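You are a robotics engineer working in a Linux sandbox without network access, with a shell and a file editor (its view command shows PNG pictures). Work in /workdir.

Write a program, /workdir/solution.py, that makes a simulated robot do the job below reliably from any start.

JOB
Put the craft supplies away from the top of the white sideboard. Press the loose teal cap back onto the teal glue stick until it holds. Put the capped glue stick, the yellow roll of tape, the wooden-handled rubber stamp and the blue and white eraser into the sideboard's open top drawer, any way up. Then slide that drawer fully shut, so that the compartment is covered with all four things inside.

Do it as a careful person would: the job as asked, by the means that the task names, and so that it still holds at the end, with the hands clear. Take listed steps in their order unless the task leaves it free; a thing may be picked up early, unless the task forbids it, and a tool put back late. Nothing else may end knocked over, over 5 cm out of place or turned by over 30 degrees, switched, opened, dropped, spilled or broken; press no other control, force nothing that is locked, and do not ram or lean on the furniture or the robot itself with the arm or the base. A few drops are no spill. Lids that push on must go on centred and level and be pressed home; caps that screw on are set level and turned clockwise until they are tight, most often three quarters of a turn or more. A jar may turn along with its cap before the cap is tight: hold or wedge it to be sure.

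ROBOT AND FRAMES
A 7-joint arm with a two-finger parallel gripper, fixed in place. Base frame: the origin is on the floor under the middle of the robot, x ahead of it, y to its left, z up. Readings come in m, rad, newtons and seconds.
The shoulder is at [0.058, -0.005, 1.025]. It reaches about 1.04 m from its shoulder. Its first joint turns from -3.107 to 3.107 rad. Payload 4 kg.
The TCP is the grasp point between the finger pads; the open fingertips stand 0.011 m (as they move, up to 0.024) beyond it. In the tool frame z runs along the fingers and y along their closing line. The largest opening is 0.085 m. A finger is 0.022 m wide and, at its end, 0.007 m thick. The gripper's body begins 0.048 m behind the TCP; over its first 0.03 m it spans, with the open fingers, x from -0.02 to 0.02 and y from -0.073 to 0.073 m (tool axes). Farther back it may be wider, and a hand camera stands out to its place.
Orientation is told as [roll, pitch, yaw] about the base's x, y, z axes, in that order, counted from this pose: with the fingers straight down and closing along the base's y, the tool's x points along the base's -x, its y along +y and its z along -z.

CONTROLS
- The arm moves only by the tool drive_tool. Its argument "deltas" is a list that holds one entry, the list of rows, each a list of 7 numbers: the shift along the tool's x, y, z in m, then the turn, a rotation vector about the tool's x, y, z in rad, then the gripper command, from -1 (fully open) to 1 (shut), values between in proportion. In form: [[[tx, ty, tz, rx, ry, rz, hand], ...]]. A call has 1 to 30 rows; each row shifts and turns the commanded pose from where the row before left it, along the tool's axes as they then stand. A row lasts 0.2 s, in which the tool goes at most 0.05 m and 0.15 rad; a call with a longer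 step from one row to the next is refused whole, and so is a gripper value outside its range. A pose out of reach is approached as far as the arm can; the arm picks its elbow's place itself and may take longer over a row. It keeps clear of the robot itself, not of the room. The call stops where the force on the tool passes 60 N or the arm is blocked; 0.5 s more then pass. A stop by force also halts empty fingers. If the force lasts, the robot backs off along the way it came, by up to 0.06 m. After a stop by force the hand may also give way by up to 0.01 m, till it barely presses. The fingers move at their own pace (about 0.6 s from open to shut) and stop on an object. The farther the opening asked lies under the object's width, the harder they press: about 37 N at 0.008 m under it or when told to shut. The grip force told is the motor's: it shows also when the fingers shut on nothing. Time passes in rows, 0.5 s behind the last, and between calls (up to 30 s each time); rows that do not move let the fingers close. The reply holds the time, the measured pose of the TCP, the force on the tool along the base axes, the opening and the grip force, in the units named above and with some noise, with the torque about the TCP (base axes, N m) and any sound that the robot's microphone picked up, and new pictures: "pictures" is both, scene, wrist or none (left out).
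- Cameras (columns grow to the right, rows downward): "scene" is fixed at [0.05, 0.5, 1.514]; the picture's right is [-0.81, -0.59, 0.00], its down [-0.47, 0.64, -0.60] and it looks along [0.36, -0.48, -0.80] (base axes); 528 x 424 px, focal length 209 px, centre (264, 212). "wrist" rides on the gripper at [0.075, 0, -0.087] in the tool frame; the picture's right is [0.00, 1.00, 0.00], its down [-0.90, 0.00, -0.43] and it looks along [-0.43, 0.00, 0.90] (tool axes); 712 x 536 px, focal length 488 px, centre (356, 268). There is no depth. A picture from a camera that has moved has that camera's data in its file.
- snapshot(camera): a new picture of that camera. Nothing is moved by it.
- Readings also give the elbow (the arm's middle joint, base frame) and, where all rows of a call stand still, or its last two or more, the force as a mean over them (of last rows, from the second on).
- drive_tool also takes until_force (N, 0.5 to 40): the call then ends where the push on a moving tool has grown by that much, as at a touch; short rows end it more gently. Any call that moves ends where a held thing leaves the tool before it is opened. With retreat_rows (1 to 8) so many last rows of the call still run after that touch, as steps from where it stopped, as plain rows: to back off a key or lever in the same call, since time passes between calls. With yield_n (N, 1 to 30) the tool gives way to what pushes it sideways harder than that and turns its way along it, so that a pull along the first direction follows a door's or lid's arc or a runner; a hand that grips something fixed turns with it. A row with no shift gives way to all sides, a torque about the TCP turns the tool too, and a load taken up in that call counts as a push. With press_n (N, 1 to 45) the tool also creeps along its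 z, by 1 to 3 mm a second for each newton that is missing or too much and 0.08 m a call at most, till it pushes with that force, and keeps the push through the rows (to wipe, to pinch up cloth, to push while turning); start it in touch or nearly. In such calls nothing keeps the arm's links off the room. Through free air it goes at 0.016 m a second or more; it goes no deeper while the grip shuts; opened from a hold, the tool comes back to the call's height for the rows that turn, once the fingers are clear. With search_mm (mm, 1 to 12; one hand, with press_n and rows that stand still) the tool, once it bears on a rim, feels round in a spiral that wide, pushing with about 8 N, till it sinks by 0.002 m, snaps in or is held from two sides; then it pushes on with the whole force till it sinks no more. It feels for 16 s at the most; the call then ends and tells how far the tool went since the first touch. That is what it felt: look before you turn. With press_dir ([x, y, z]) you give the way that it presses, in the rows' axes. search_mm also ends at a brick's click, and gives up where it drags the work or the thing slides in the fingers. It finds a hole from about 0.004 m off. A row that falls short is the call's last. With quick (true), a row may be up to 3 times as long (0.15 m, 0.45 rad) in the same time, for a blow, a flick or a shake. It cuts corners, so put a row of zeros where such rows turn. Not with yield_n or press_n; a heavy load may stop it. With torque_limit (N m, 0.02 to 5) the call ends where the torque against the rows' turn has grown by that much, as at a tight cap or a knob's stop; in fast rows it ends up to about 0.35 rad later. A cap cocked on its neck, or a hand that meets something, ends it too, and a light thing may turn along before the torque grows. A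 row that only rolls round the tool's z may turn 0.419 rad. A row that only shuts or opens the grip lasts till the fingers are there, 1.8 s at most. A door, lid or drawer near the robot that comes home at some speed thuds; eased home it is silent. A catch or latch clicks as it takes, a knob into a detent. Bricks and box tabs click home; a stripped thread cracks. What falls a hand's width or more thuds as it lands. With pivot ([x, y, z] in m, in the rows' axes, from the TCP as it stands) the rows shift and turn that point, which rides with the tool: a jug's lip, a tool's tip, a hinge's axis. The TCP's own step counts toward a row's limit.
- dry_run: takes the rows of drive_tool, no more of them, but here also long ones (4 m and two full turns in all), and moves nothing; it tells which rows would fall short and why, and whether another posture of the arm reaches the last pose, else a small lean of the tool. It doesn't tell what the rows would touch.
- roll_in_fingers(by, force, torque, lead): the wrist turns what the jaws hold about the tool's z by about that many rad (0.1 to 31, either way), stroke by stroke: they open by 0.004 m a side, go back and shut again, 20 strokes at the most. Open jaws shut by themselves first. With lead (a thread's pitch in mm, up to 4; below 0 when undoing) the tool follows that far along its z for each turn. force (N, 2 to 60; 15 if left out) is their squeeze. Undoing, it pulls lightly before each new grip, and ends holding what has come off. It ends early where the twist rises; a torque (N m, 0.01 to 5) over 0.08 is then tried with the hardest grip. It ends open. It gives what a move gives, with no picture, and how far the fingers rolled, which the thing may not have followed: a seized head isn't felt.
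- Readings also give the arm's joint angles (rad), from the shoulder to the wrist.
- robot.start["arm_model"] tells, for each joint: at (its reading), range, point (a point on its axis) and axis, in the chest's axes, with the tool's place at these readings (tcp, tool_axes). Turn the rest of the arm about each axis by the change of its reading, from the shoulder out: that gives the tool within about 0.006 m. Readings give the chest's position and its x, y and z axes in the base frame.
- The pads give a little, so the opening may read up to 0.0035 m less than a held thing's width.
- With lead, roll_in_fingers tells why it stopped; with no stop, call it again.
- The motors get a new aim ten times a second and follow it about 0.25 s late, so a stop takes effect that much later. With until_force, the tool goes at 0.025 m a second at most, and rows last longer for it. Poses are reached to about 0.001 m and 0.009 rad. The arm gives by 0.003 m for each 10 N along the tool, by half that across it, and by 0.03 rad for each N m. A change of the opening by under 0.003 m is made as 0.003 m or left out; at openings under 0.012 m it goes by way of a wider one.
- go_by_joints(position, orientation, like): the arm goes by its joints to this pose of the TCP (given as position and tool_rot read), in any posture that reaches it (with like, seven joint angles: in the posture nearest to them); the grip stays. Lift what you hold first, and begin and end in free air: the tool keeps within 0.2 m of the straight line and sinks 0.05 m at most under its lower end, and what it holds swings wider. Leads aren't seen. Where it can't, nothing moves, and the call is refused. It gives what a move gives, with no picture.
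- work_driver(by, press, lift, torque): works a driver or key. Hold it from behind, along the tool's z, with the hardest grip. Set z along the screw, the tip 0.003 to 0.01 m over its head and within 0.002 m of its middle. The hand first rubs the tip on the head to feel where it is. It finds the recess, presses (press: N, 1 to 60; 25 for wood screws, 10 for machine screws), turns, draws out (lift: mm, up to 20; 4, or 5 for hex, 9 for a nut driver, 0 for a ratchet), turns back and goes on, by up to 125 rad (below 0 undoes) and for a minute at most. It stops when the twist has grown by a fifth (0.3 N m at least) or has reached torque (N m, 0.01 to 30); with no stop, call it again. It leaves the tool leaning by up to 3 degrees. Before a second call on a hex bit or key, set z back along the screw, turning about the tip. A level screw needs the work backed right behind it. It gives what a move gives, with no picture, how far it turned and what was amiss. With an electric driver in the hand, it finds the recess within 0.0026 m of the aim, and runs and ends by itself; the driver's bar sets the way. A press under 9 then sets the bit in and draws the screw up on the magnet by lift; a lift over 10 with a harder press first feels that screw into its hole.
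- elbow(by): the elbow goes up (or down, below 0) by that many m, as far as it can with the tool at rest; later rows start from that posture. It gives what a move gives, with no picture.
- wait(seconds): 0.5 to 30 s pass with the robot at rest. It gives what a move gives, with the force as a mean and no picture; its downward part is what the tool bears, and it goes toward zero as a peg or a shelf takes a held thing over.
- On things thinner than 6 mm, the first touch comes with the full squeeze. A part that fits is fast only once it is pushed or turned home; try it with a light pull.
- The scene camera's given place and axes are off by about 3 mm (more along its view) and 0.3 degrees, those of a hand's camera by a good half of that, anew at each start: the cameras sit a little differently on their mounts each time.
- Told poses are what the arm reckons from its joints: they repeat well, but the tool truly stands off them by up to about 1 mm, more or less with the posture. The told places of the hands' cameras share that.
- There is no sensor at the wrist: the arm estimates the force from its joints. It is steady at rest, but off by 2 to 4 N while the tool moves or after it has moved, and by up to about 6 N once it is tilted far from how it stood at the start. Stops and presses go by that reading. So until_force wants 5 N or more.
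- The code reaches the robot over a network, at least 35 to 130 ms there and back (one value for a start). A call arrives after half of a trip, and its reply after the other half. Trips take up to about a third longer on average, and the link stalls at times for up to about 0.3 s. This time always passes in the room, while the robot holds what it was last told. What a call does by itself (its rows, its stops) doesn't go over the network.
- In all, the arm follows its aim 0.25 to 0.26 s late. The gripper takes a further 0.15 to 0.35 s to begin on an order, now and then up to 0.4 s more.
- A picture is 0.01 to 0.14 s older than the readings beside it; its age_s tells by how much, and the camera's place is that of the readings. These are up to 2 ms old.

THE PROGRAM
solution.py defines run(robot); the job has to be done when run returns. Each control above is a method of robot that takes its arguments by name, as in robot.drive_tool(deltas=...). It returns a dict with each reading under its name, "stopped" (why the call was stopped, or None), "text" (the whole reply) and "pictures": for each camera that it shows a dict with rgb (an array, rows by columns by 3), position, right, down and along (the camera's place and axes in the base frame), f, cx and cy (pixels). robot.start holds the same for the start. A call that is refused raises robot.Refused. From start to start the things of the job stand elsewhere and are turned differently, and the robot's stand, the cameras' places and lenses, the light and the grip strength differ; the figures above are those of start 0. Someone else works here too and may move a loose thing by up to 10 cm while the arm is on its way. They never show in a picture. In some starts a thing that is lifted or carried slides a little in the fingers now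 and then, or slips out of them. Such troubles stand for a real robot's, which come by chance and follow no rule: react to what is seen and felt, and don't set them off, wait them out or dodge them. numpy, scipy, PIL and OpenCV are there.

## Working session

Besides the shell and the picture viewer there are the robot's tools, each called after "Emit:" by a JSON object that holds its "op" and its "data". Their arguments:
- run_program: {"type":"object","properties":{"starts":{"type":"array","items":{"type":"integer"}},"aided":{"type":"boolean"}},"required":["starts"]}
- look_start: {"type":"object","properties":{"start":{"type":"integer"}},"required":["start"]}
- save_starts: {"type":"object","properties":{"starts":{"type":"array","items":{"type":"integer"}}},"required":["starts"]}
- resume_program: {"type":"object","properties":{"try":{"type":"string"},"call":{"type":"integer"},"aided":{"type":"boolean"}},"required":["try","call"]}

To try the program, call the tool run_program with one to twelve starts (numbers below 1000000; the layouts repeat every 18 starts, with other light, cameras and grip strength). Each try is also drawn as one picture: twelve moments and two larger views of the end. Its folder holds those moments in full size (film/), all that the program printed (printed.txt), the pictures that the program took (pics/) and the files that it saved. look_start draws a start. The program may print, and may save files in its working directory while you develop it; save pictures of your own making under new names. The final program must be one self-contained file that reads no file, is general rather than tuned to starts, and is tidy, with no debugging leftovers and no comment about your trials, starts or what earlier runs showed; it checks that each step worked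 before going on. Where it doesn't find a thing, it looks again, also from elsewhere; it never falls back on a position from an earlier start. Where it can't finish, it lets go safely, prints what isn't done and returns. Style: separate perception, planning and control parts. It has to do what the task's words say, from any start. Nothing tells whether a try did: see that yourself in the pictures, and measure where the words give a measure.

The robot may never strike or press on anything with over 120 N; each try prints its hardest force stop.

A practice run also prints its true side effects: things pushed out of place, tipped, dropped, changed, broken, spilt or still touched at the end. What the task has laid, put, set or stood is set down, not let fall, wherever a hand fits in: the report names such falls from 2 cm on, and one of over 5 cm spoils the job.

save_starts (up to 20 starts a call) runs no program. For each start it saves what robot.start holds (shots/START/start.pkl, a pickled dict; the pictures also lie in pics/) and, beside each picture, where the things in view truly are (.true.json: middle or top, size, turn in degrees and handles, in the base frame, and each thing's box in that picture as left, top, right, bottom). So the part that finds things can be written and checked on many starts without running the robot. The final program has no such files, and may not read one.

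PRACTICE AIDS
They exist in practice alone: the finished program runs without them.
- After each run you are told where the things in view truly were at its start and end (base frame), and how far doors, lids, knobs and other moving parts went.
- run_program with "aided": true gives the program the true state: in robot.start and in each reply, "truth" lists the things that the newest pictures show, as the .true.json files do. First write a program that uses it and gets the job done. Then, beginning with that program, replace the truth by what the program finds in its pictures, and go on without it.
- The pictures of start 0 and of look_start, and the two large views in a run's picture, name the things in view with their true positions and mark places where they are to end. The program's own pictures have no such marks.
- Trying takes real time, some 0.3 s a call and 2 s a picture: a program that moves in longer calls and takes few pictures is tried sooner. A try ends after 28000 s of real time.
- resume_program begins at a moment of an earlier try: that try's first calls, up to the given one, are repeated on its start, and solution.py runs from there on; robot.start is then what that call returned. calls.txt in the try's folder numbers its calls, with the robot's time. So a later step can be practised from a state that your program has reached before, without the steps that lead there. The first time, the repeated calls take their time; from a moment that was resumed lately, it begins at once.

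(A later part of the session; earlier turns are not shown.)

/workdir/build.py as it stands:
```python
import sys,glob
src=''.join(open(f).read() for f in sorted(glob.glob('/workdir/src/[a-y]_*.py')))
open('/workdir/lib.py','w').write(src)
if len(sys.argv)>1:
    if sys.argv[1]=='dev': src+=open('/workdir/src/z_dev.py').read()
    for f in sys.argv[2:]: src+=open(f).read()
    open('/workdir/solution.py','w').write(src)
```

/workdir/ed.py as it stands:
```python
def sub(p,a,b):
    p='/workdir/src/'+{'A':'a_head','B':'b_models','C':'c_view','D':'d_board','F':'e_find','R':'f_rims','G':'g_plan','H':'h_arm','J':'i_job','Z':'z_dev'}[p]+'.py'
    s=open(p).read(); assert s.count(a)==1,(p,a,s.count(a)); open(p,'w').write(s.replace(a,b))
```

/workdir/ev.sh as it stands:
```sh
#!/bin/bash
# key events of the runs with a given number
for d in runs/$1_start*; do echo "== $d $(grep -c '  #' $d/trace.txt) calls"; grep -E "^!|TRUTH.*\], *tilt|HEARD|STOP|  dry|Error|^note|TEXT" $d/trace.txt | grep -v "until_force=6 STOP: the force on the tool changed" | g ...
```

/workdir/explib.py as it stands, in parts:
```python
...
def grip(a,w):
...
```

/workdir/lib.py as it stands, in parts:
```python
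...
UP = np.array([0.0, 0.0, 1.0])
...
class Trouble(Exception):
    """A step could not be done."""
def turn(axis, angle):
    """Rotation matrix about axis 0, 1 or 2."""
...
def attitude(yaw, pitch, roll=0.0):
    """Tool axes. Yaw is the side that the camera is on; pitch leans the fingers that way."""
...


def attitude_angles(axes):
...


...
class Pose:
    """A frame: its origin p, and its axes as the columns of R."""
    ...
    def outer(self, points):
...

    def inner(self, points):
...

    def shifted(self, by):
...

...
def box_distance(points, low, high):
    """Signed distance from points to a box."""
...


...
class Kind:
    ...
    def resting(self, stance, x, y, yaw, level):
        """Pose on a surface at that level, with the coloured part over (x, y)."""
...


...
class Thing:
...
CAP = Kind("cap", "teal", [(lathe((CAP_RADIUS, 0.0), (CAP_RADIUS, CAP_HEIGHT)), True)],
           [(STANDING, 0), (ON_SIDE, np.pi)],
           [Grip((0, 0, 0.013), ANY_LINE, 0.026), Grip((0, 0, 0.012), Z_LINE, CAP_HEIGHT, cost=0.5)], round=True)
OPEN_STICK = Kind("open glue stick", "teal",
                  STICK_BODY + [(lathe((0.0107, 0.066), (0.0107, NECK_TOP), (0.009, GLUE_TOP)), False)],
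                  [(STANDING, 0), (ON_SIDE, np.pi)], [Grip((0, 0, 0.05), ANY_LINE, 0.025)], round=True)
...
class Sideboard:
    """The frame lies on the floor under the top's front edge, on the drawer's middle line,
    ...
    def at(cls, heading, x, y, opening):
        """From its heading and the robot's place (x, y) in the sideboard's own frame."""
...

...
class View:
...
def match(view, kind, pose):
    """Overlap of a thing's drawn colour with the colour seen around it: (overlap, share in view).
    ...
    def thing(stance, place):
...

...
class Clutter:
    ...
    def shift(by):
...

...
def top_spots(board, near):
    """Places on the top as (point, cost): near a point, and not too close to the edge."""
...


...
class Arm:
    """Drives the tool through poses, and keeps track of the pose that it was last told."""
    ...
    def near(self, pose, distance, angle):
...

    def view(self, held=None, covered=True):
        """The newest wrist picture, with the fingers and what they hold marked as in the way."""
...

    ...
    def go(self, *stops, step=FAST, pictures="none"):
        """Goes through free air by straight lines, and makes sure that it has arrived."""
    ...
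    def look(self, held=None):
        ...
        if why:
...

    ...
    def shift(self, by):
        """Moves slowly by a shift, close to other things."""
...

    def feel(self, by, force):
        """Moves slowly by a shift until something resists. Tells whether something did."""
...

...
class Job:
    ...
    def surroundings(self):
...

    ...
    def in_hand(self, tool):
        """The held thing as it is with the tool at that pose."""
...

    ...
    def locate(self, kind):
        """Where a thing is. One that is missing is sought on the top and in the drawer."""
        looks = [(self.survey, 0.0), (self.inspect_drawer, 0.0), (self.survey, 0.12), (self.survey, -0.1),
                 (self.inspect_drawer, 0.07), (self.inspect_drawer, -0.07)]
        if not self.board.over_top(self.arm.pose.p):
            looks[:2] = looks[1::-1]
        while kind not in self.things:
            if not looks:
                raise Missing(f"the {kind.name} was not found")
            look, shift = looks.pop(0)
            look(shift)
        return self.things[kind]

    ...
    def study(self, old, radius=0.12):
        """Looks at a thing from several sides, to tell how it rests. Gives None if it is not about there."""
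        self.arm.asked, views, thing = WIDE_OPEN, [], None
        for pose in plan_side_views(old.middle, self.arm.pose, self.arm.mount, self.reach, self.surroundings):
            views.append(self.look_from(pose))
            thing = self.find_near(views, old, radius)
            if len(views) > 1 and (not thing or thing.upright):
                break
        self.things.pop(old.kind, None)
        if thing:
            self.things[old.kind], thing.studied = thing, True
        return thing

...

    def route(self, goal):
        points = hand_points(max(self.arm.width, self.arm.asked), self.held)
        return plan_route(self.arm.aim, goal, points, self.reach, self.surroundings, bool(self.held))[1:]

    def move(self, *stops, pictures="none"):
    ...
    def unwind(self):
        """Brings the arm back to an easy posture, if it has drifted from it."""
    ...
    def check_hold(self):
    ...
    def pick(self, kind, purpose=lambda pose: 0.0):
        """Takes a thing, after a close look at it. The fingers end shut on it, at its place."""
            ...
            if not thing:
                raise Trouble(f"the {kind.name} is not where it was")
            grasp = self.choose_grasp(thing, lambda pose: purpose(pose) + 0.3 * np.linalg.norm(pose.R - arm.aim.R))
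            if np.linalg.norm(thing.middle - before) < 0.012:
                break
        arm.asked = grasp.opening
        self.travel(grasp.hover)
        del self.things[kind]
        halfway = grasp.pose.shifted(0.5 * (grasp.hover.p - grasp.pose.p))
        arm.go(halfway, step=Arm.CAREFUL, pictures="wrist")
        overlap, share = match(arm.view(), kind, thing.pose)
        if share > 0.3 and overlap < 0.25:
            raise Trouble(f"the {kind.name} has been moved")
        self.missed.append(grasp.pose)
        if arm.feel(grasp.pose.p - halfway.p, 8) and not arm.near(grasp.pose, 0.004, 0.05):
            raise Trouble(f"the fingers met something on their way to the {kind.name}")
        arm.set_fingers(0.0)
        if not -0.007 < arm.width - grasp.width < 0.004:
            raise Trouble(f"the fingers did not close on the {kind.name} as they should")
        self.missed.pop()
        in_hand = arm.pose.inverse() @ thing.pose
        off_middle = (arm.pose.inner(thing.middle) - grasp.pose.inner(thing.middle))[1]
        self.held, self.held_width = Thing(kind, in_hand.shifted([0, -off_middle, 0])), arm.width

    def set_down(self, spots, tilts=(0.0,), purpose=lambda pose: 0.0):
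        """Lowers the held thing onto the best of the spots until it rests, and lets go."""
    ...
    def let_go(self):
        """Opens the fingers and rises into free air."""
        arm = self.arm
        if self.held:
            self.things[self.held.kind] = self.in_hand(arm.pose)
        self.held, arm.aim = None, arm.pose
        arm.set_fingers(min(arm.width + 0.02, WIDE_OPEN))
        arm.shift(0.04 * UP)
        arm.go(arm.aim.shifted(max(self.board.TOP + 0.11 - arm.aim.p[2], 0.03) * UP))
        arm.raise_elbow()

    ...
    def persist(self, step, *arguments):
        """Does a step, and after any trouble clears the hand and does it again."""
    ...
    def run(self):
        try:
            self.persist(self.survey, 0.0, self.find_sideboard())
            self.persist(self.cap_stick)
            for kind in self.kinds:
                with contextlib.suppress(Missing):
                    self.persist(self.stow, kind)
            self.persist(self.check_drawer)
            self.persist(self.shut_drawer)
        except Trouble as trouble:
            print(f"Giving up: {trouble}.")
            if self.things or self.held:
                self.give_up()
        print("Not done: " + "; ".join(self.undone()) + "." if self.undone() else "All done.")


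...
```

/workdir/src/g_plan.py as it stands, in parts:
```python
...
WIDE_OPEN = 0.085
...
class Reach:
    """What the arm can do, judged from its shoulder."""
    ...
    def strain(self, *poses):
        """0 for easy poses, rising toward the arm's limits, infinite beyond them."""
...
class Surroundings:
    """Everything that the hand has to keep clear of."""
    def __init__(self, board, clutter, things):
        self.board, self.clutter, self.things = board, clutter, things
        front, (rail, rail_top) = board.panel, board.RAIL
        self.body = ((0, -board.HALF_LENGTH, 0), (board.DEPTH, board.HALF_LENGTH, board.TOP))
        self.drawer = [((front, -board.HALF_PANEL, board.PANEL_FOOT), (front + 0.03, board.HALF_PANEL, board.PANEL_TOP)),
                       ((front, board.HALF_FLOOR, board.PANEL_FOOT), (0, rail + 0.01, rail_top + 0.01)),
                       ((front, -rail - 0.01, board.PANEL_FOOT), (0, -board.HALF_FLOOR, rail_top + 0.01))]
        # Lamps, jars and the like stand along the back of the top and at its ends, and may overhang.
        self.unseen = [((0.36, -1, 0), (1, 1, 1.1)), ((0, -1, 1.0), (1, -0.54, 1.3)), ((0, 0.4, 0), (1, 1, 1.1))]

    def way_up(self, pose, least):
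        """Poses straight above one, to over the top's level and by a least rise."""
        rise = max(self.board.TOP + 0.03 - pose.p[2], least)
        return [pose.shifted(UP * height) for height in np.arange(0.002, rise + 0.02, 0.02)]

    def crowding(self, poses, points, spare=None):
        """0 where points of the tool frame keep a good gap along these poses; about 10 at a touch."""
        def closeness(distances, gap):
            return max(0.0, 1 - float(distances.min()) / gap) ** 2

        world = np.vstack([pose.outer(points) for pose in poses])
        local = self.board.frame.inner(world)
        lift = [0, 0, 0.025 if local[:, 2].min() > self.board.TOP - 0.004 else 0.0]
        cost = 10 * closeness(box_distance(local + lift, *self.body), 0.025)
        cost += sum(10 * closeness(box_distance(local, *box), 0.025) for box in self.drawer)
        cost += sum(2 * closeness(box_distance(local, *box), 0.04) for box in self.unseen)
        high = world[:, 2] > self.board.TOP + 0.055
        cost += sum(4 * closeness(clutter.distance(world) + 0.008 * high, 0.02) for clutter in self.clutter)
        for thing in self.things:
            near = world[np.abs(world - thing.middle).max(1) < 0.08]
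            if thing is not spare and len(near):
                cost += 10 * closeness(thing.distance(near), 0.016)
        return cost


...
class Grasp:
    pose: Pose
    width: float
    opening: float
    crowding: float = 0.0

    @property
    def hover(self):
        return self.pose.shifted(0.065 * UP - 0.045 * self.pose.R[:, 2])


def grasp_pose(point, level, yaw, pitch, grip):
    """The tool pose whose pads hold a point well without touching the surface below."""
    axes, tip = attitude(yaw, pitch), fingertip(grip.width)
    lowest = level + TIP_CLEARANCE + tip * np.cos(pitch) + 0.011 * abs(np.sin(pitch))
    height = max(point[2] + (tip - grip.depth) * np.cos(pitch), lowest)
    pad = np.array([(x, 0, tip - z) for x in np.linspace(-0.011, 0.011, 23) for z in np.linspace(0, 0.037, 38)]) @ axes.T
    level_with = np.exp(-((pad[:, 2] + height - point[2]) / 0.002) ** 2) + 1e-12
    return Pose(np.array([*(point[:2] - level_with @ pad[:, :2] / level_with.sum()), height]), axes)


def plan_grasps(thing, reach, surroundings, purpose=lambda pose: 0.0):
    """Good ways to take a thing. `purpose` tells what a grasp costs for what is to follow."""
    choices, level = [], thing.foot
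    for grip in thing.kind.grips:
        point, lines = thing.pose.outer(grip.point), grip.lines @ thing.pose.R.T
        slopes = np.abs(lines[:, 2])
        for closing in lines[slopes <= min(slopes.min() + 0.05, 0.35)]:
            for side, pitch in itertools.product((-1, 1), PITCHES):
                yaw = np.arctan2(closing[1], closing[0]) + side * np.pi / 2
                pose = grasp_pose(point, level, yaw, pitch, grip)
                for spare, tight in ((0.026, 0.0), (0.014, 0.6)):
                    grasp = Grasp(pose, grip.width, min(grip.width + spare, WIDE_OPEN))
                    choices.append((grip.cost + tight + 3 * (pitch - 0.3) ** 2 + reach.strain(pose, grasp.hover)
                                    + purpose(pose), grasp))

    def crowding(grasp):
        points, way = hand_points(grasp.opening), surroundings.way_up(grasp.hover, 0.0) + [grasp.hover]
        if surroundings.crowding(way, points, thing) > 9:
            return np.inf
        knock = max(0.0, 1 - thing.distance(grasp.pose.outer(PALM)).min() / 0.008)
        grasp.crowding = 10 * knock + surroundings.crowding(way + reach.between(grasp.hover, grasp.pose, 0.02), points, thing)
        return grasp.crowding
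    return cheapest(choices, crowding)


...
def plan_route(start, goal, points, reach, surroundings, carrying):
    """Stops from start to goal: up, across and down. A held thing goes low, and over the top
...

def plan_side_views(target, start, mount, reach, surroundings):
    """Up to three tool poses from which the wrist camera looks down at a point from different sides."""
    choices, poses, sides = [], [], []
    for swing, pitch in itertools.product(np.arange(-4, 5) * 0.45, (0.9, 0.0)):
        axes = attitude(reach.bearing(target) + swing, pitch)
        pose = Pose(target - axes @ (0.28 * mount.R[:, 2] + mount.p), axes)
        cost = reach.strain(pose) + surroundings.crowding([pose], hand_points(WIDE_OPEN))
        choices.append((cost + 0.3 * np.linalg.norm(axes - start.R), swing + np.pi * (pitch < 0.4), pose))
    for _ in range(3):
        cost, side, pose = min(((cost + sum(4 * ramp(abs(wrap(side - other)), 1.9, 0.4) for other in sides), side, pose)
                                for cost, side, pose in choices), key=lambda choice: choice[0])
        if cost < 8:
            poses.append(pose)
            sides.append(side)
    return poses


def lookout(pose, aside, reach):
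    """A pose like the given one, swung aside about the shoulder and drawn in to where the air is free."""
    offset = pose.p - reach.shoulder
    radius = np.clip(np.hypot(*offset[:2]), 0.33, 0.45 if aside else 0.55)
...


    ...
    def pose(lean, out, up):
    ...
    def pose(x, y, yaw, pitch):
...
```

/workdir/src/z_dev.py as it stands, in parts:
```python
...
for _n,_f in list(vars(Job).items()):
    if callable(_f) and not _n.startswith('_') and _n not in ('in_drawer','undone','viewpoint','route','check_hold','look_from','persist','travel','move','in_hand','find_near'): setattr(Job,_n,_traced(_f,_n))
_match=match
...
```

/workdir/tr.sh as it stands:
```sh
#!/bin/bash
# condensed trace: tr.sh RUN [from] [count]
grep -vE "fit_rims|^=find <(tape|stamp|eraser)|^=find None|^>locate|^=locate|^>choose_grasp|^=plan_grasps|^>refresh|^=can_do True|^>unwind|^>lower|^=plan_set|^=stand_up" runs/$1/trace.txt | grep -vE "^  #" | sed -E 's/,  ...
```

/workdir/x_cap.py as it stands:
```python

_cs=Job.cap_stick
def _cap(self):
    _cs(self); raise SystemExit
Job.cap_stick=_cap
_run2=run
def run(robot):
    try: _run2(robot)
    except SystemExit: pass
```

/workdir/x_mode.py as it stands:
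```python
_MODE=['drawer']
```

```bash
cd /workdir && python - <<'E'
from ed import sub
s=open('src/g_plan.py').read(); a=s.index('def plan_side_views('); b=s.index('def lookout(')
s=s[:a]+'''def plan_side_views(target, mount, reach, surroundings):
    """Tool poses from which the wrist camera looks down at a point from the left, the right, beyond and before it."""
    bearing, points = reach.bearing(target), hand_points(WIDE_OPEN)
    axes = attitude(bearing, 0.5)
    eyes = target + np.array([(-0.02, 0.115, 0.26), (-0.02, -0.115, 0.26), (0.09, 0, 0.26), (-0.11, 0, 0.26)]) @ turn(2, bearing).T
    poses = [Pose(eye - axes @ mount.p, axes) for eye in eyes]
    return [pose for pose in poses if reach.strain(pose) + surroundings.crowding([pose], points) < 6]


'''+s[b:]
open('src/g_plan.py','w').write(s)
sub('J','plan_side_views(old.middle, self.arm.pose, self.arm.mount','plan_side_views(old.middle, self.arm.mount')
sub('J','''            look, shift = looks.pop(0)
''','''            look, shift = looks.pop(0)
            self.unwind()
''')
sub('G','''        self.body = ((0, -board.HALF_LENGTH, 0), (board.DEPTH, board.HALF_LENGTH, board.TOP))
''','''        self.body = [((0, -board.HALF_LENGTH, board.PANEL_TOP - 0.002), (board.DEPTH, board.HALF_LENGTH, board.TOP)),
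                     ((0, -board.HALF_LENGTH, 0), (board.DEPTH, -board.HALF_FLOOR, board.TOP)),
                     ((0, board.HALF_FLOOR, 0), (board.DEPTH, board.HALF_LENGTH, board.TOP))]
''')
sub('G','''        cost = 10 * closeness(box_distance(local + lift, *self.body), 0.025)
''','''        cost = 10 * max(closeness(box_distance(local + lift, *box), 0.025) for box in self.body)
''')
sub('G','''    def way_up(self, pose, least):''','''    def out_from_under(self, pose, points):
        """The pose, drawn back if points of the tool frame would meet the top on their way up."""
        local = self.board.frame.inner(pose.outer(points))
        below = local[local[:, 2] < self.board.TOP, 0]
        if pose.p[2] > self.board.TOP - 0.05 or below.max() < -0.018:
            return pose
        return pose.shifted(-(below.max() + 0.022) * self.board.frame.R[:, 0])

    def way_up(self, pose, least):''')
sub('G','''    crowding: float = 0.0

    @property
    def hover(self):
        return self.pose.shifted(0.065 * UP - 0.045 * self.pose.R[:, 2])
''','''    hover: Pose             # from where the hand comes
    crowding: float = 0.0
''')
sub('G','''                for spare, tight in ((0.026, 0.0), (0.014, 0.6)):
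                    grasp = Grasp(pose, grip.width, min(grip.width + spare, WIDE_OPEN))
                    choices.append((grip.cost + tight + 3 * (pitch - 0.3) ** 2 + reach.strain(pose, grasp.hover)
                                    + purpose(pose), grasp))
''','''                hover = pose.shifted(0.065 * UP - 0.045 * pose.R[:, 2])
                cost = grip.cost + 3 * (pitch - 0.3) ** 2 + reach.strain(pose, hover) + purpose(pose)
                choices += [(cost + tight, Grasp(pose, grip.width, min(grip.width + spare, WIDE_OPEN), hover))
                            for spare, tight in ((0.026, 0.0), (0.014, 0.6))]
''')
sub('G','''        points, way = hand_points(grasp.opening), surroundings.way_up(grasp.hover, 0.0) + [grasp.hover]
        if surroundings.crowding(way, points, thing) > 9:
            return np.inf
''','''        points = hand_points(grasp.opening)
        grasp.hover = surroundings.out_from_under(grasp.hover, points)
        way = surroundings.way_up(grasp.hover, 0.0) + [grasp.hover]
        if surroundings.crowding(way, points, thing) > 9:
            return np.inf
''')
sub('J','''    def route(self, goal):
        points = hand_points(max(self.arm.width, self.arm.asked), self.held)
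        return plan_route(self.arm.aim, goal, points, self.reach, self.surroundings, bool(self.held))[1:]
''','''    @property
    def hand_points(self):
        return hand_points(max(self.arm.width, self.arm.asked), self.held)

    def route(self, goal):
        return plan_route(self.arm.aim, goal, self.hand_points, self.reach, self.surroundings, bool(self.held))[1:]

    def back_out(self):
        """Draws the hand out from under the top, if it has reached in there."""
        outward = self.surroundings.out_from_under(self.arm.aim, self.hand_points).p - self.arm.aim.p
        if np.linalg.norm(outward) > 0.01:
            self.arm.shift(outward + 0.005 * UP)
            self.check_hold()
''')
sub('J','''        self.held, self.held_width = Thing(kind, in_hand.shifted([0, -off_middle, 0])), arm.width
''','''        self.held, self.held_width = Thing(kind, in_hand.shifted([0, -off_middle, 0])), arm.width
        self.back_out()
''')
sub('J','''        arm.shift(0.04 * UP)
        arm.go(''','''        self.back_out()
        arm.shift(0.04 * UP)
        arm.go(''')
sub('J','''            self.persist(self.cap_stick)
            for kind in self.kinds:
                with contextlib.suppress(Missing):
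                    self.persist(self.stow, kind)
            self.persist(self.check_drawer)
''','''            self.persist(self.cap_stick)
            for kind in self.kinds:
                with contextlib.suppress(Missing):
                    self.persist(self.stow, kind)
            self.persist(self.check_drawer)
''')
sub('Z',"'find_near')","'find_near','back_out','unwind')")
E
python build.py; cat > t21.py <<'E'
from dev import *
b=Sideboard.at(0.,-0.638,-0.07,0.28); reach=Reach(np.array([.058,-.005,1.025]))
S=Surroundings(b,[],[])
for y in (0,-.12,.185):
  for x in (-.03,-.01,.01,.03,.05,.07):
    for st,yaw in ((0,0),(1,0),(1,1.57)):
        p=b.frame.outer([x,y,0]); t=Thing(CAP,CAP.resting(st,*p[:2],yaw,b.FLOOR)); t0=time.time()
        g=plan_grasps(t,reach,S)
        print(y,x,st,yaw,(np.round(attitude_angles(g[0].pose.R)[:2],2),round(g[0].crowding,1),np.round(b.frame.inner(g[0].hover.p),3)) if g else None,f'{time.time()-t0:.1f}s')
E
python t21.py
```

```text
0 -0.03 0 0 (array([0.  , 0.65]), 0.3, array([-0.066,  0.   ,  0.705])) 3.3s
0 -0.03 1 0 (array([0.  , 0.65]), 0.3, array([-0.066,  0.   ,  0.705])) 0.8s
0 -0.03 1 1.57 (array([-0.  ,  0.65]), 0.4, array([-0.065,  0.   ,  0.705])) 0.7s
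0 -0.01 0 0 (array([0.87, 0.75]), 1.4, array([-0.067, -0.03 ,  0.702])) 6.2s
0 -0.01 1 0 (array([0.  , 0.75]), 6.5, array([-0.05 ,  0.   ,  0.702])) 0.8s
0 -0.01 1 1.57 (array([-0.  ,  0.75]), 6.3, array([-0.048,  0.   ,  0.702])) 0.8s
0 0.01 0 0 (array([0.7 , 0.85]), 2.8, array([-0.061, -0.028,  0.698])) 6.4s
0 0.01 1 0 (array([0.  , 0.75]), 7.8, array([-0.044,  0.   ,  0.702])) 0.8s
0 0.01 1 1.57 (array([-0.  ,  0.75]), 8.2, array([-0.044,  0.   ,  0.702])) 0.7s
0 0.03 0 0 (array([0.52, 0.85]), 7.6, array([-0.058, -0.021,  0.698])) 6.1s
0 0.03 1 0 (array([0.  , 0.85]), 9.6, array([-0.045,  0.   ,  0.698])) 0.8s
0 0.03 1 1.57 (array([-0.  ,  0.85]), 9.5, array([-0.045,  0.   ,  0.698])) 0.8s
0 0.05 0 0 (array([0.  , 0.85]), 8.9, array([-0.045,  0.   ,  0.698])) 6.2s
0 0.05 1 0 (array([0.  , 0.85]), 8.7, array([-0.045,  0.   ,  0.698])) 0.7s
0 0.05 1 1.57 (array([-0.  ,  0.85]), 9.1, array([-0.045,  0.   ,  0.698])) 0.7s
0 0.07 0 0 (array([0.  , 0.95]), 13.2, array([-0.045,  0.   ,  0.693])) 5.9s
0 0.07 1 0 (array([0.  , 0.95]), 13.3, array([-0.045,  0.   ,  0.693])) 0.8s
0 0.07 1 1.57 (array([-0.  ,  0.85]), 15.0, array([-0.045,  0.   ,  0.698])) 0.8s
-0.12 -0.03 0 0 (array([0.  , 0.65]), 0.5, array([-0.066, -0.12 ,  0.705])) 3.7s
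-0.12 -0.03 1 0 (array([0.  , 0.65]), 0.5, array([-0.066, -0.12 ,  0.705])) 0.7s
-0.12 -0.03 1 1.57 (array([-0.  ,  0.65]), 0.6, array([-0.065, -0.12 ,  0.705])) 0.7s
-0.12 -0.01 0 0 (array([-0.87,  0.85]), 0.1, array([-0.065, -0.087,  0.698])) 5.6s
-0.12 -0.01 1 0 (array([0.  , 0.75]), 6.7, array([-0.05 , -0.12 ,  0.702])) 0.7s
-0.12 -0.01 1 1.57 (array([-0.  ,  0.75]), 6.4, array([-0.048, -0.12 ,  0.702])) 0.7s
-0.12 0.01 0 0 (array([-0.87,  0.95]), 1.4, array([-0.063, -0.085,  0.693])) 6.0s
-0.12 0.01 1 0 (array([0.  , 0.75]), 7.9, array([-0.044, -0.12 ,  0.702])) 0.7s
-0.12 0.01 1 1.57 (array([-0.  ,  0.75]), 8.4, array([-0.044, -0.12 ,  0.702])) 0.7s
-0.12 0.03 0 0 (array([-0.87,  0.95]), 4.5, array([-0.063, -0.085,  0.693])) 6.1s
-0.12 0.03 1 0 (array([0.  , 0.85]), 9.7, array([-0.045, -0.12 ,  0.698])) 0.7s
-0.12 0.03 1 1.57 (array([-0.  ,  0.85]), 9.6, array([-0.045, -0.12 ,  0.698])) 0.7s
-0.12 0.05 0 0 (array([0.  , 0.85]), 9.0, array([-0.045, -0.12 ,  0.698])) 5.9s
-0.12 0.05 1 0 (array([0.  , 0.85]), 8.9, array([-0.045, -0.12 ,  0.698])) 0.7s
-0.12 0.05 1 1.57 (array([-0.  ,  0.85]), 9.2, array([-0.045, -0.12 ,  0.698])) 0.7s
-0.12 0.07 0 0 (array([0.  , 0.95]), 13.4, array([-0.045, -0.12 ,  0.693])) 5.7s
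-0.12 0.07 1 0 (array([0.  , 0.95]), 13.5, array([-0.045, -0.12 ,  0.693])) 0.7s
-0.12 0.07 1 1.57 (array([-0.  ,  0.85]), 15.1, array([-0.045, -0.12 ,  0.698])) 0.7s
0.185 -0.03 0 0 (array([1.4 , 0.95]), 16.6, array([-0.08 ,  0.14 ,  0.693])) 3.4s
0.185 -0.03 1 0 (array([1.57, 0.85]), 24.5, array([-0.082,  0.141,  0.698])) 0.5s
0.185 -0.03 1 1.57 (array([1.57, 0.85]), 25.3, array([-0.082,  0.142,  0.698])) 0.5s
0.185 -0.01 0 0 (array([1.22, 0.95]), 20.1, array([-0.076,  0.142,  0.693])) 3.3s
0.185 -0.01 1 0 (array([1.57, 0.75]), 28.4, array([-0.082,  0.145,  0.702])) 0.4s
0.185 -0.01 1 1.57 (array([1.57, 0.75]), 29.1, array([-0.082,  0.145,  0.702])) 0.4s
0.185 0.01 0 0 (array([1.05, 0.85]), 25.6, array([-0.072,  0.148,  0.698])) 3.3s
0.185 0.01 1 0 (array([1.57, 0.75]), 28.4, array([-0.082,  0.145,  0.702])) 0.5s
0.185 0.01 1 1.57 (array([1.57, 0.75]), 29.2, array([-0.082,  0.145,  0.702])) 0.4s
0.185 0.03 0 0 (array([1.75, 0.75]), 26.7, array([-0.093,  0.146,  0.702])) 3.1s
0.185 0.03 1 0 (array([1.57, 0.75]), 29.0, array([-0.082,  0.145,  0.702])) 0.4s
0.185 0.03 1 1.57 (array([1.57, 0.65]), 29.5, array([-0.082,  0.149,  0.705])) 0.4s
0.185 0.05 0 0 (array([1.75, 0.65]), 24.6, array([-0.092,  0.15 ,  0.705])) 2.9s
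0.185 0.05 1 0 (array([1.57, 0.65]), 25.9, array([-0.082,  0.148,  0.705])) 0.4s
0.185 0.05 1 1.57 (array([1.57, 0.65]), 26.3, array([-0.082,  0.149,  0.705])) 0.4s
0.185 0.07 0 0 (array([1.75, 0.65]), 24.0, array([-0.092,  0.15 ,  0.705])) 2.7s
0.185 0.07 1 0 (array([1.57, 0.65]), 24.9, array([-0.082,  0.148,  0.705])) 0.4s
0.185 0.07 1 1.57 (array([1.57, 0.85]), 24.4, array([-0.082,  0.142,  0.698])) 0.4s
```

```bash
cd /workdir && python - <<'E'
from ed import sub
s=open('src/g_plan.py').read(); a=s.index('    def out_from_under('); b=s.index('    def way_up(')
s=s[:a]+'''    def way_out(self, pose, points):
        """The shift that takes points of the tool frame out from under the top; zero if they are free to rise."""
        deepest = self.board.frame.inner(pose.outer(points))[:, 0].max()
        under = pose.p[2] < self.board.TOP - 0.05 and deepest > -0.012
        return -under * max(deepest + 0.025, 0.045) * self.board.frame.R[:, 0]

'''.replace('-under *','-float(under) *')+s[b:]
open('src/g_plan.py','w').write(s)
sub('G','''        grasp.hover = surroundings.out_from_under(grasp.hover, points)
''','''        outward = surroundings.way_out(grasp.pose, points)
        if outward.any():
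            grasp.hover = grasp.pose.shifted(outward + 0.025 * UP)
''')
sub('G','''        return grasp.crowding
''','''        return grasp.crowding if grasp.crowding < 14 else np.inf
''')
sub('J','''        outward = self.surroundings.out_from_under(self.arm.aim, self.hand_points).p - self.arm.aim.p
        if np.linalg.norm(outward) > 0.01:
''','''        outward = self.surroundings.way_out(self.arm.aim, self.hand_points)
        if outward.any():
''')
sub('J','''        halfway = grasp.pose.shifted(0.5 * (grasp.hover.p - grasp.pose.p))
        arm.go(halfway, step=Arm.CAREFUL, pictures="wrist")
        overlap, share = match(arm.view(), kind, thing.pose)
        if share > 0.3 and overlap < 0.25:
            raise Trouble(f"the {kind.name} has been moved")
        self.missed.append(grasp.pose)
        if arm.feel(grasp.pose.p - halfway.p, 8) and not arm.near(grasp.pose, 0.004, 0.05):
''','''        self.missed.append(grasp.pose)
        met = arm.feel(0.5 * (grasp.pose.p - arm.aim.p), 8)
        overlap, share = match(arm.look(), kind, thing.pose)
        if share > 0.3 and overlap < 0.25:
            raise Trouble(f"the {kind.name} has been moved")
        if (met or arm.feel(grasp.pose.p - arm.aim.p, 8)) and not arm.near(grasp.pose, 0.004, 0.05):
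''')
E
python build.py; cat > t21.py <<'E'
from dev import *
b=Sideboard.at(0.,-0.638,-0.07,0.28); reach=Reach(np.array([.058,-.005,1.025]))
S=Surroundings(b,[],[])
for y in (0,.15,.19):
  for x in (-.22,-.17,-.1,-.03,-.01,.01,.03,.05,.07):
    o=[]
    for st,yaw in ((1,0),(1,1.57),(1,.8)):
        p=b.frame.outer([x,y,0]); t=Thing(CAP,CAP.resting(st,*p[:2],yaw,b.FLOOR)); t0=time.time()
        g=plan_grasps(t,reach,S)
        o.append(f'{np.round(attitude_angles(g[0].pose.R)[:2],2)} {g[0].crowding:.1f}' if g else None)
    print(y,x,o)
E
python t21.py
```

```text
0 -0.22 ['[ 0.   -0.55] 5.8', '[-0.   -0.55] 5.2', None]
0 -0.17 ['[ 0.   -0.15] 0.2', '[-0.   -0.15] 0.1', '[2.37 0.45] 0.0']
0 -0.1 ['[0.   0.25] 0.0', '[-0.    0.25] 0.0', '[-0.77  0.25] 0.0']
0 -0.03 ['[0.   0.55] 0.1', '[-0.    0.55] 0.1', '[0.8  0.65] 1.4']
0 -0.01 ['[0.   0.65] 2.1', '[-0.    0.65] 1.9', '[ 2.37 -0.55] 0.0']
0 0.01 ['[0.   0.65] 5.0', '[-0.    0.65] 4.9', '[ 2.37 -0.55] 2.4']
0 0.03 ['[0.   0.65] 8.1', '[-0.    0.65] 8.1', '[ 2.37 -0.55] 13.9']
0 0.05 ['[0.   0.65] 10.7', '[-0.    0.65] 10.6', None]
0 0.07 [None, None, None]
0.15 -0.22 [None, None, None]
0.15 -0.17 ['[1.57 0.65] 4.6', '[1.57 0.65] 4.7', '[2.37 0.45] 4.4']
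0.15 -0.1 ['[1.57 0.65] 0.0', '[1.57 0.65] 0.0', '[0.8  0.45] 6.2']
0.15 -0.03 [None, None, '[0.8  0.65] 2.9']
0.15 -0.01 [None, None, '[0.8  0.65] 5.5']
0.15 0.01 [None, None, '[0.8  0.75] 9.5']
0.15 0.03 [None, None, None]
0.15 0.05 [None, None, None]
0.15 0.07 [None, None, None]
0.19 -0.22 [None, None, None]
0.19 -0.17 ['[-1.57 -0.55] 13.8', None, None]
0.19 -0.1 ['[1.57 0.75] 10.2', '[1.57 0.75] 11.2', None]
0.19 -0.03 [None, None, None]
0.19 -0.01 [None, None, None]
0.19 0.01 [None, None, None]
0.19 0.03 [None, None, None]
0.19 0.05 [None, None, None]
0.19 0.07 [None, None, None]
```

```bash
cd /workdir && python build.py dev x_cap.py x_mode.py x_slip.py
```

```text
(no output)
```

Emit:
{"op": "run_program", "data": {"starts": [7,3], "aided": true}}

```text
start 7: the program ran to its end; ended at 210 s after 84 calls; force stops 0; side effects: glue stick/cap is still touched; picture: runs/027_start7/film.png
truly, at the start (base frame, m): glue stick middle [0.443, 0.526, 0.842], turned 44.0 degrees; washi tape roll middle [0.53, 0.638, 0.807], turned 44.0 degrees; top sideboard drawer inside top [0.431, 0.389, 0.576], turned -45.0 degrees; rubber stamp middle [0.841, 0.319, 0.839], turned 99.0 degrees; eraser middle [0.563, 0.373, 0.806], turned 60.0 degrees; top sideboard drawer middle [0.388, 0.345, 0.628], slid to 0.28 (shut 0.0, open 0.348)
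truly, at the end (base frame, m): glue stick middle [0.442, 0.525, 0.857], turned 44.0 degrees; washi tape roll middle [0.53, 0.638, 0.807], turned 44.0 degrees; rubber stamp middle [0.841, 0.319, 0.839], turned 99.0 degrees; eraser middle [0.563, 0.373, 0.806], turned 60.0 degrees; top sideboard drawer middle [0.388, 0.345, 0.628], slid to 0.28 (shut 0.0, open 0.348); glue stick cap middle [0.442, 0.526, 0.894], turned 12.0 degrees; kitchen scale middle [0.436, 0.776, 0.809], turned -45.0 degrees; measuring jug middle [0.705, 0.748, 0.872], turned -15.0 degrees; highlighter middle [0.236, 0.368, 0.584], turned -48.0 degrees; tall glass middle [0.861, 0.617, 0.875], turned 45.0 degrees
truly, parts that move: top sideboard drawer slides from 0 (shut) to 348 (open) mm: 280 at the start, 280 to 280 on the way, 280 at the end; kitchen scale tare button slides from 0 (shut) to 2 (open) mm: -0 at the start, -0 to -0 on the way, -0 at the end; Advent journal cover turns from 0 (shut) to 175 (open) degrees: -0 at the start, -0 to -0 on the way, -0 at the end; middle sideboard drawer slides from 0 (shut) to 348 (open) mm: 0 at the start, 0 to 0 on the way, 0 at the end; book press crank turns from 0 (shut) to 2520 (open) degrees: 0.1 at the start, 0.1 to 0.1 on the way, 0.1 at the end; left sideboard door turns from 0 (shut) to 108 (open) degrees: 0 at the start, 0 to 0 on the way, 0 at the end
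Trying again: dropped on purpose.

start 3: the program ran to its end; ended at 330 s after 128 calls; force stops 0; side effects: glue stick/cap is still touched; picture: runs/027_start3/film.png
truly, at the start (base frame, m): glue stick middle [0.63, 0.351, 0.842], turned -23.0 degrees; washi tape roll middle [0.77, 0.376, 0.807], turned -82.0 degrees; top sideboard drawer inside top [0.53, 0.42, 0.576], turned -90.0 degrees; rubber stamp middle [0.694, 0.161, 0.839], turned -135.0 degrees; eraser middle [0.893, 0.21, 0.806], turned 80.0 degrees; top sideboard drawer middle [0.468, 0.42, 0.628], slid to 0.28 (shut 0.0, open 0.348)
truly, at the end (base frame, m): glue stick middle [0.631, 0.351, 0.856], turned -23.0 degrees; washi tape roll middle [0.77, 0.376, 0.807], turned -82.0 degrees; top sideboard drawer inside top [0.529, 0.42, 0.576], turned -90.0 degrees; rubber stamp middle [0.694, 0.161, 0.839], turned -135.0 degrees; top sideboard drawer middle [0.468, 0.42, 0.628], slid to 0.28 (shut 0.0, open 0.348); glue stick cap middle [0.631, 0.351, 0.893], turned 8.0 degrees; sponge middle [0.678, 0.04, 0.816]; art brush middle [0.951, 0.293, 0.924], turned 94.0 degrees; art brush middle [0.962, 0.3, 0.926], turned 98.0 degrees; measuring jug middle [0.946, 0.48, 0.872], turned -60.0 degrees; tall glass middle [0.965, 0.278, 0.875], turned 0.0 degrees; art brush middle [0.985, 0.284, 0.926], turned 18.0 degrees; kitchen scale middle [0.777, 0.69, 0.809], turned -90.0 degrees; thread spool middle [0.383, 0.366, 0.597], turned -86.0 degrees; thread spool middle [0.381, 0.318, 0.597], turned -88.0 degrees; thread spool middle [0.384, 0.414, 0.597], turned -102.0 degrees
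truly, parts that move: top sideboard drawer slides from 0 (shut) to 348 (open) mm: 280 at the start, 280 to 280 on the way, 280 at the end; kitchen scale tare button slides from 0 (shut) to 2 (open) mm: -0 at the start, -0 to -0 on the way, -0 at the end; water mister trigger turns from 0 (shut) to 20 (open) degrees: -0 at the start, -0 to -0 on the way, -0 at the end; Advent journal cover turns from 0 (shut) to 175 (open) degrees: -0 at the start, -0 to -0 on the way, -0 at the end; middle sideboard drawer slides from 0 (shut) to 348 (open) mm: 0 at the start, 0 to 0 on the way, 0 at the end; right sideboard door turns from 0 (shut) to 108 (open) degrees: 0 at the start, 0 to 0 on the way, 0 at the end
Trying again: dropped on purpose.
Trying again: the cap slipped out of the fingers.
```

```bash
cd /workdir && ./ev.sh 027; cat >> x_slip.py <<'E'
if 'lay' in _MODE:
    _su=Job.stand_up
    def _stand(self,kind):
        if not _DONE:
            _DONE.append(1); self.pick(OPEN_STICK,lambda pose: 9*abs(attitude_angles(pose.R)[1]-.95))
            self.set_down(top_spots(self.board,self.arm.pose.p),[-1.2]); del self.things[OPEN_STICK]; self.locate(OPEN_STICK)
        return _su(self,kind)
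    Job.stand_up=_stand
E
echo "_MODE=['perch']" > x_mode.py; python build.py dev x_cap.py x_mode.py x_slip.py
```

```text
== runs/027_start3 112 calls
note mode drawer
  #15 6 t50.0 p[0.4867,0.2763,0.8398] w0.0604  HEARD:thud g0.1 
!cap_stick Trouble dropped on purpose
  TEXT out of reach,approached as far as the arm can: row 1
  #39 29 t108.8 p[0.5086,0.2936,0.7372] w0.0 STOP: the held thing left the tool; the commanded pose is now the measured   g23.7 
!set_down Trouble the cap slipped out of the fingers
  TEXT out of reach,approached as far as the arm can: row 1
note thread True [ 0.3 -0.2 -0.3]
  #127 7 t329.0 p[0.6312,0.346,0.8959] w0.0252 until_force=18 STOP: force HEARD:snap g30.0 
== runs/027_start7 74 calls
note mode drawer
  #15 6 t46.0 p[0.3346,0.4099,0.84] w0.0605  HEARD:thud g0.0 
!cap_stick Trouble dropped on purpose
note thread True [0.2 0.4 0.1]
  #83 7 t209.5 p[0.4442,0.522,0.8958] w0.0262 until_force=18 STOP: force HEARD:snap g28.5 
```

Emit:
{"op": "run_program", "data": {"starts": [0,1,4], "aided": true}}

```text
start 0: the program ran to its end; ended at 320 s after 120 calls; force stops 0; side effects: glue stick/cap is still touched; picture: runs/028_start0/film.png
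truly, at the start (base frame, m): glue stick middle [0.823, 0.212, 0.842], turned 88.0 degrees; washi tape roll middle [0.767, 0.284, 0.807], turned -105.0 degrees; top sideboard drawer inside top [0.58, 0.27, 0.576], turned -90.0 degrees; rubber stamp middle [0.798, 0.094, 0.839], turned 67.0 degrees; eraser middle [0.921, -0.029, 0.806], turned 137.0 degrees; top sideboard drawer middle [0.518, 0.27, 0.628], slid to 0.28 (shut 0.0, open 0.348); sponge middle [0.728, -0.11, 0.816]
truly, at the end (base frame, m): glue stick middle [0.824, 0.21, 0.856], turned 88.0 degrees; washi tape roll middle [0.767, 0.284, 0.807], turned -105.0 degrees; top sideboard drawer inside top [0.579, 0.27, 0.576], turned -90.0 degrees; rubber stamp middle [0.798, 0.094, 0.839], turned 67.0 degrees; eraser middle [0.921, -0.029, 0.806], turned 137.0 degrees; top sideboard drawer middle [0.518, 0.27, 0.628], slid to 0.28 (shut 0.0, open 0.348); glue stick cap middle [0.826, 0.21, 0.893], turned -60.0 degrees; measuring jug middle [0.968, 0.287, 0.872], turned -60.0 degrees; tall glass middle [0.986, 0.086, 0.875], turned 0.0 degrees; kitchen scale middle [0.798, 0.497, 0.809], turned -90.0 degrees; water mister middle [1.008, 0.497, 0.912], turned -90.0 degrees; sponge middle [0.728, -0.11, 0.816]; Advent journal middle [0.938, -0.129, 0.81], turned -90.0 degrees; Advent journal cover middle [0.938, -0.131, 0.819], turned to -0.0 degrees (shut 0.0, open 175.0); water mister trigger middle [1.008, 0.528, 0.98], turned to -0.0 degrees (shut 0.0, open 20.0)
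truly, parts that move: top sideboard drawer slides from 0 (shut) to 348 (open) mm: 280 at the start, 280 to 280 on the way, 280 at the end; kitchen scale tare button slides from 0 (shut) to 2 (open) mm: -0 at the start, -0 to -0 on the way, -0 at the end; water mister trigger turns from 0 (shut) to 20 (open) degrees: -0 at the start, -0 to -0 on the way, -0 at the end; Advent journal cover turns from 0 (shut) to 175 (open) degrees: -0 at the start, -0 to -0 on the way, -0 at the end; middle sideboard drawer slides from 0 (shut) to 348 (open) mm: 0 at the start, 0 to 0 on the way, 0 at the end; right sideboard door turns from 0 (shut) to 108 (open) degrees: 0 at the start, 0 to 0 on the way, 0 at the end
Trying again: dropped on purpose.

start 1: the program ran to its end; ended at 143 s after 58 calls; force stops 0; side effects: glue stick/cap is still touched; picture: runs/028_start1/film.png
truly, at the start (base frame, m): glue stick middle [0.349, 0.629, 0.842], turned -129.0 degrees; washi tape roll middle [0.436, 0.687, 0.807], turned -28.0 degrees; top sideboard drawer inside top [0.219, 0.601, 0.576], turned -45.0 degrees; rubber stamp middle [0.475, 0.604, 0.839], turned -125.0 degrees; eraser middle [0.599, 0.667, 0.806], turned -18.0 degrees; top sideboard drawer middle [0.176, 0.557, 0.628], slid to 0.28 (shut 0.0, open 0.348)
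truly, at the end (base frame, m): glue stick middle [0.349, 0.628, 0.858], turned -128.0 degrees; washi tape roll middle [0.436, 0.687, 0.807], turned -28.0 degrees; rubber stamp middle [0.475, 0.604, 0.839], turned -125.0 degrees; eraser middle [0.599, 0.667, 0.806], turned -18.0 degrees; top sideboard drawer middle [0.176, 0.557, 0.628], slid to 0.28 (shut 0.0, open 0.348); glue stick cap middle [0.35, 0.629, 0.895], turned -176.0 degrees; measuring jug middle [0.521, 0.848, 0.872], turned -15.0 degrees; kitchen scale middle [0.252, 0.876, 0.809], turned -45.0 degrees; sponge middle [0.593, 0.437, 0.816]; tall glass middle [0.677, 0.718, 0.875], turned 45.0 degrees; thread spool middle [0.153, 0.459, 0.597], turned -41.0 degrees; thread spool middle [0.12, 0.493, 0.597], turned -57.0 degrees; Advent journal middle [0.755, 0.572, 0.81], turned -45.0 degrees; Advent journal cover middle [0.756, 0.57, 0.819], turned to -0.0 degrees (shut 0.0, open 175.0)
truly, parts that move: top sideboard drawer slides from 0 (shut) to 348 (open) mm: 280 at the start, 280 to 280 on the way, 280 at the end; kitchen scale tare button slides from 0 (shut) to 2 (open) mm: -0 at the start, -0 to -0 on the way, -0 at the end; book press platen slides from 0 (shut) to 56 (open) mm: 0 at the start, 0 to 0 on the way, 0 at the end; Advent journal cover turns from 0 (shut) to 175 (open) degrees: -0 at the start, -0 to -0 on the way, -0 at the end; middle sideboard drawer slides from 0 (shut) to 348 (open) mm: 0 at the start, 0 to 0 on the way, 0 at the end
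Trying again: dropped on purpose.

start 4: the program ran to its end; ended at 129 s after 58 calls; force stops 0; side effects: glue stick/cap is still touched; picture: runs/028_start4/film.png
truly, at the start (base frame, m): glue stick middle [0.769, -0.139, 0.842], turned -13.0 degrees; washi tape roll middle [0.676, -0.243, 0.807], turned 78.0 degrees; top sideboard drawer inside top [0.601, -0.148, 0.576], turned -135.0 degrees; rubber stamp middle [0.583, -0.355, 0.839], turned -110.0 degrees; eraser middle [0.611, -0.536, 0.806], turned 173.0 degrees; top sideboard drawer middle [0.557, -0.105, 0.628], slid to 0.28 (shut 0.0, open 0.348); sponge middle [0.437, -0.522, 0.816]; glue stick cap middle [0.723, -0.298, 0.812], turned -45.0 degrees
truly, at the end (base frame, m): glue stick middle [0.767, -0.138, 0.856], turned -13.0 degrees; washi tape roll middle [0.676, -0.243, 0.807], turned 78.0 degrees; rubber stamp middle [0.583, -0.355, 0.839], turned -110.0 degrees; eraser middle [0.611, -0.536, 0.806], turned 173.0 degrees; top sideboard drawer middle [0.557, -0.105, 0.628], slid to 0.28 (shut 0.0, open 0.348); glue stick cap middle [0.769, -0.138, 0.893], turned 9.0 degrees; kitchen scale tare button middle [0.876, -0.119, 0.819], slid to -0.0 (shut 0.0, open 0.002); kitchen scale middle [0.976, -0.141, 0.809], turned -135.0 degrees; measuring jug middle [0.948, -0.41, 0.872], turned -105.0 degrees; water mister middle [1.125, -0.289, 0.912], turned -135.0 degrees; highlighter middle [0.58, 0.047, 0.584], turned -138.0 degrees; tall glass middle [0.818, -0.566, 0.875], turned -45.0 degrees
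truly, parts that move: top sideboard drawer slides from 0 (shut) to 348 (open) mm: 280 at the start, 280 to 280 on the way, 280 at the end; kitchen scale tare button slides from 0 (shut) to 2 (open) mm: -0 at the start, -0 to -0 on the way, -0 at the end; Advent journal cover turns from 0 (shut) to 175 (open) degrees: -0 at the start, -0 to -0 on the way, -0 at the end; book press crank turns from 0 (shut) to 2520 (open) degrees: 0.1 at the start, 0.1 to 0.1 on the way, 0.1 at the end
Trying again: dropped on purpose.
```

```bash
cd /workdir && for s in 0 1 4; do echo "== $s"; ./tr.sh 028_start$s 1 300 130 | sed -n '/dropped on/,$p' | grep -E "^=study|TRUTH|^>(pick|set_down|survey|inspect)|^note|^=refresh|^!" | sed -E 's/\[\[\[.*\.\.\]//' ; done
```

```text
== 0
!cap_stick Trouble dropped on purpose
>survey _ 0
>inspect_drawer _ 0
  TRUTH glue stick cap [0.777,0.229,0.824] -> [0.612,0.134,0.587] tilt 180
>pick _ cap _
=refresh <cap [0.615,0.1338,0.588] up-1.00 L0.86>
>set_down _  [0] _
  TRUTH glue stick cap [0.613,0.133,0.587] -> [0.738,0.151,0.812] tilt 180
=study <cap [0.7395,0.1502,0.812] up-1.00 L0.81>
>pick _ cap _
=refresh <cap [0.7394,0.151,0.812] up-1.00 L0.81>
>set_down _  [-1.109 0] _
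  TRUTH glue stick cap [0.738,0.151,0.812] -> [0.673,0.136,0.813] tilt 90
=study <cap [0.6719,0.1366,0.813] up0.00 L0.81>
>pick _ cap _
=refresh <cap [0.6721,0.1354,0.813] up0.00 L0.81>
>set_down _  [-1.109 0] _
  TRUTH glue stick cap [0.673,0.136,0.813] -> [0.733,0.159,0.812] tilt 0
=study <cap [0.7341,0.1582,0.812] up1.00 L0.83>
>pick _ cap _
=refresh <cap [0.7339,0.1589,0.812] up1.00 L0.83>
note thread False [-0.4  0.5 16.4]
note thread False [-1.2  0.8  8. ]
note thread True [ 0.7 -0.3  0.5]
== 1
!cap_stick Trouble dropped on purpose
  TRUTH glue stick cap [0.337,0.581,0.823] -> [0.349,0.629,0.88] tilt 0
=study <cap [0.3467,0.6298,0.886] up1.00 L0.72>
>pick _ cap _
=refresh <cap [0.3501,0.6296,0.886] up1.00 L0.72>
>set_down _  [0] _
>pick _ cap _
  TRUTH glue stick cap [0.349,0.629,0.88] -> [0.351,0.733,0.812] tilt 0
=refresh <cap [0.3518,0.7342,0.812] up1.00 L0.93>
note thread True [0.2 0.1 0.6]
== 4
!cap_stick Trouble dropped on purpose
  TRUTH glue stick cap [0.719,-0.141,0.825] -> [0.769,-0.139,0.88] tilt 0
=study <cap [0.7698,-0.1384,0.886] up1.00 L0.71>
>pick _ cap _
=refresh <cap [0.7683,-0.1408,0.886] up1.00 L0.71>
>set_down _  [0] _
>pick _ cap _
  TRUTH glue stick cap [0.769,-0.139,0.88] -> [0.776,-0.24,0.812] tilt 0
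=refresh <cap [0.7762,-0.2418,0.812] up1.00 L0.90>
note thread True [0.8 0.3 0.4]
```

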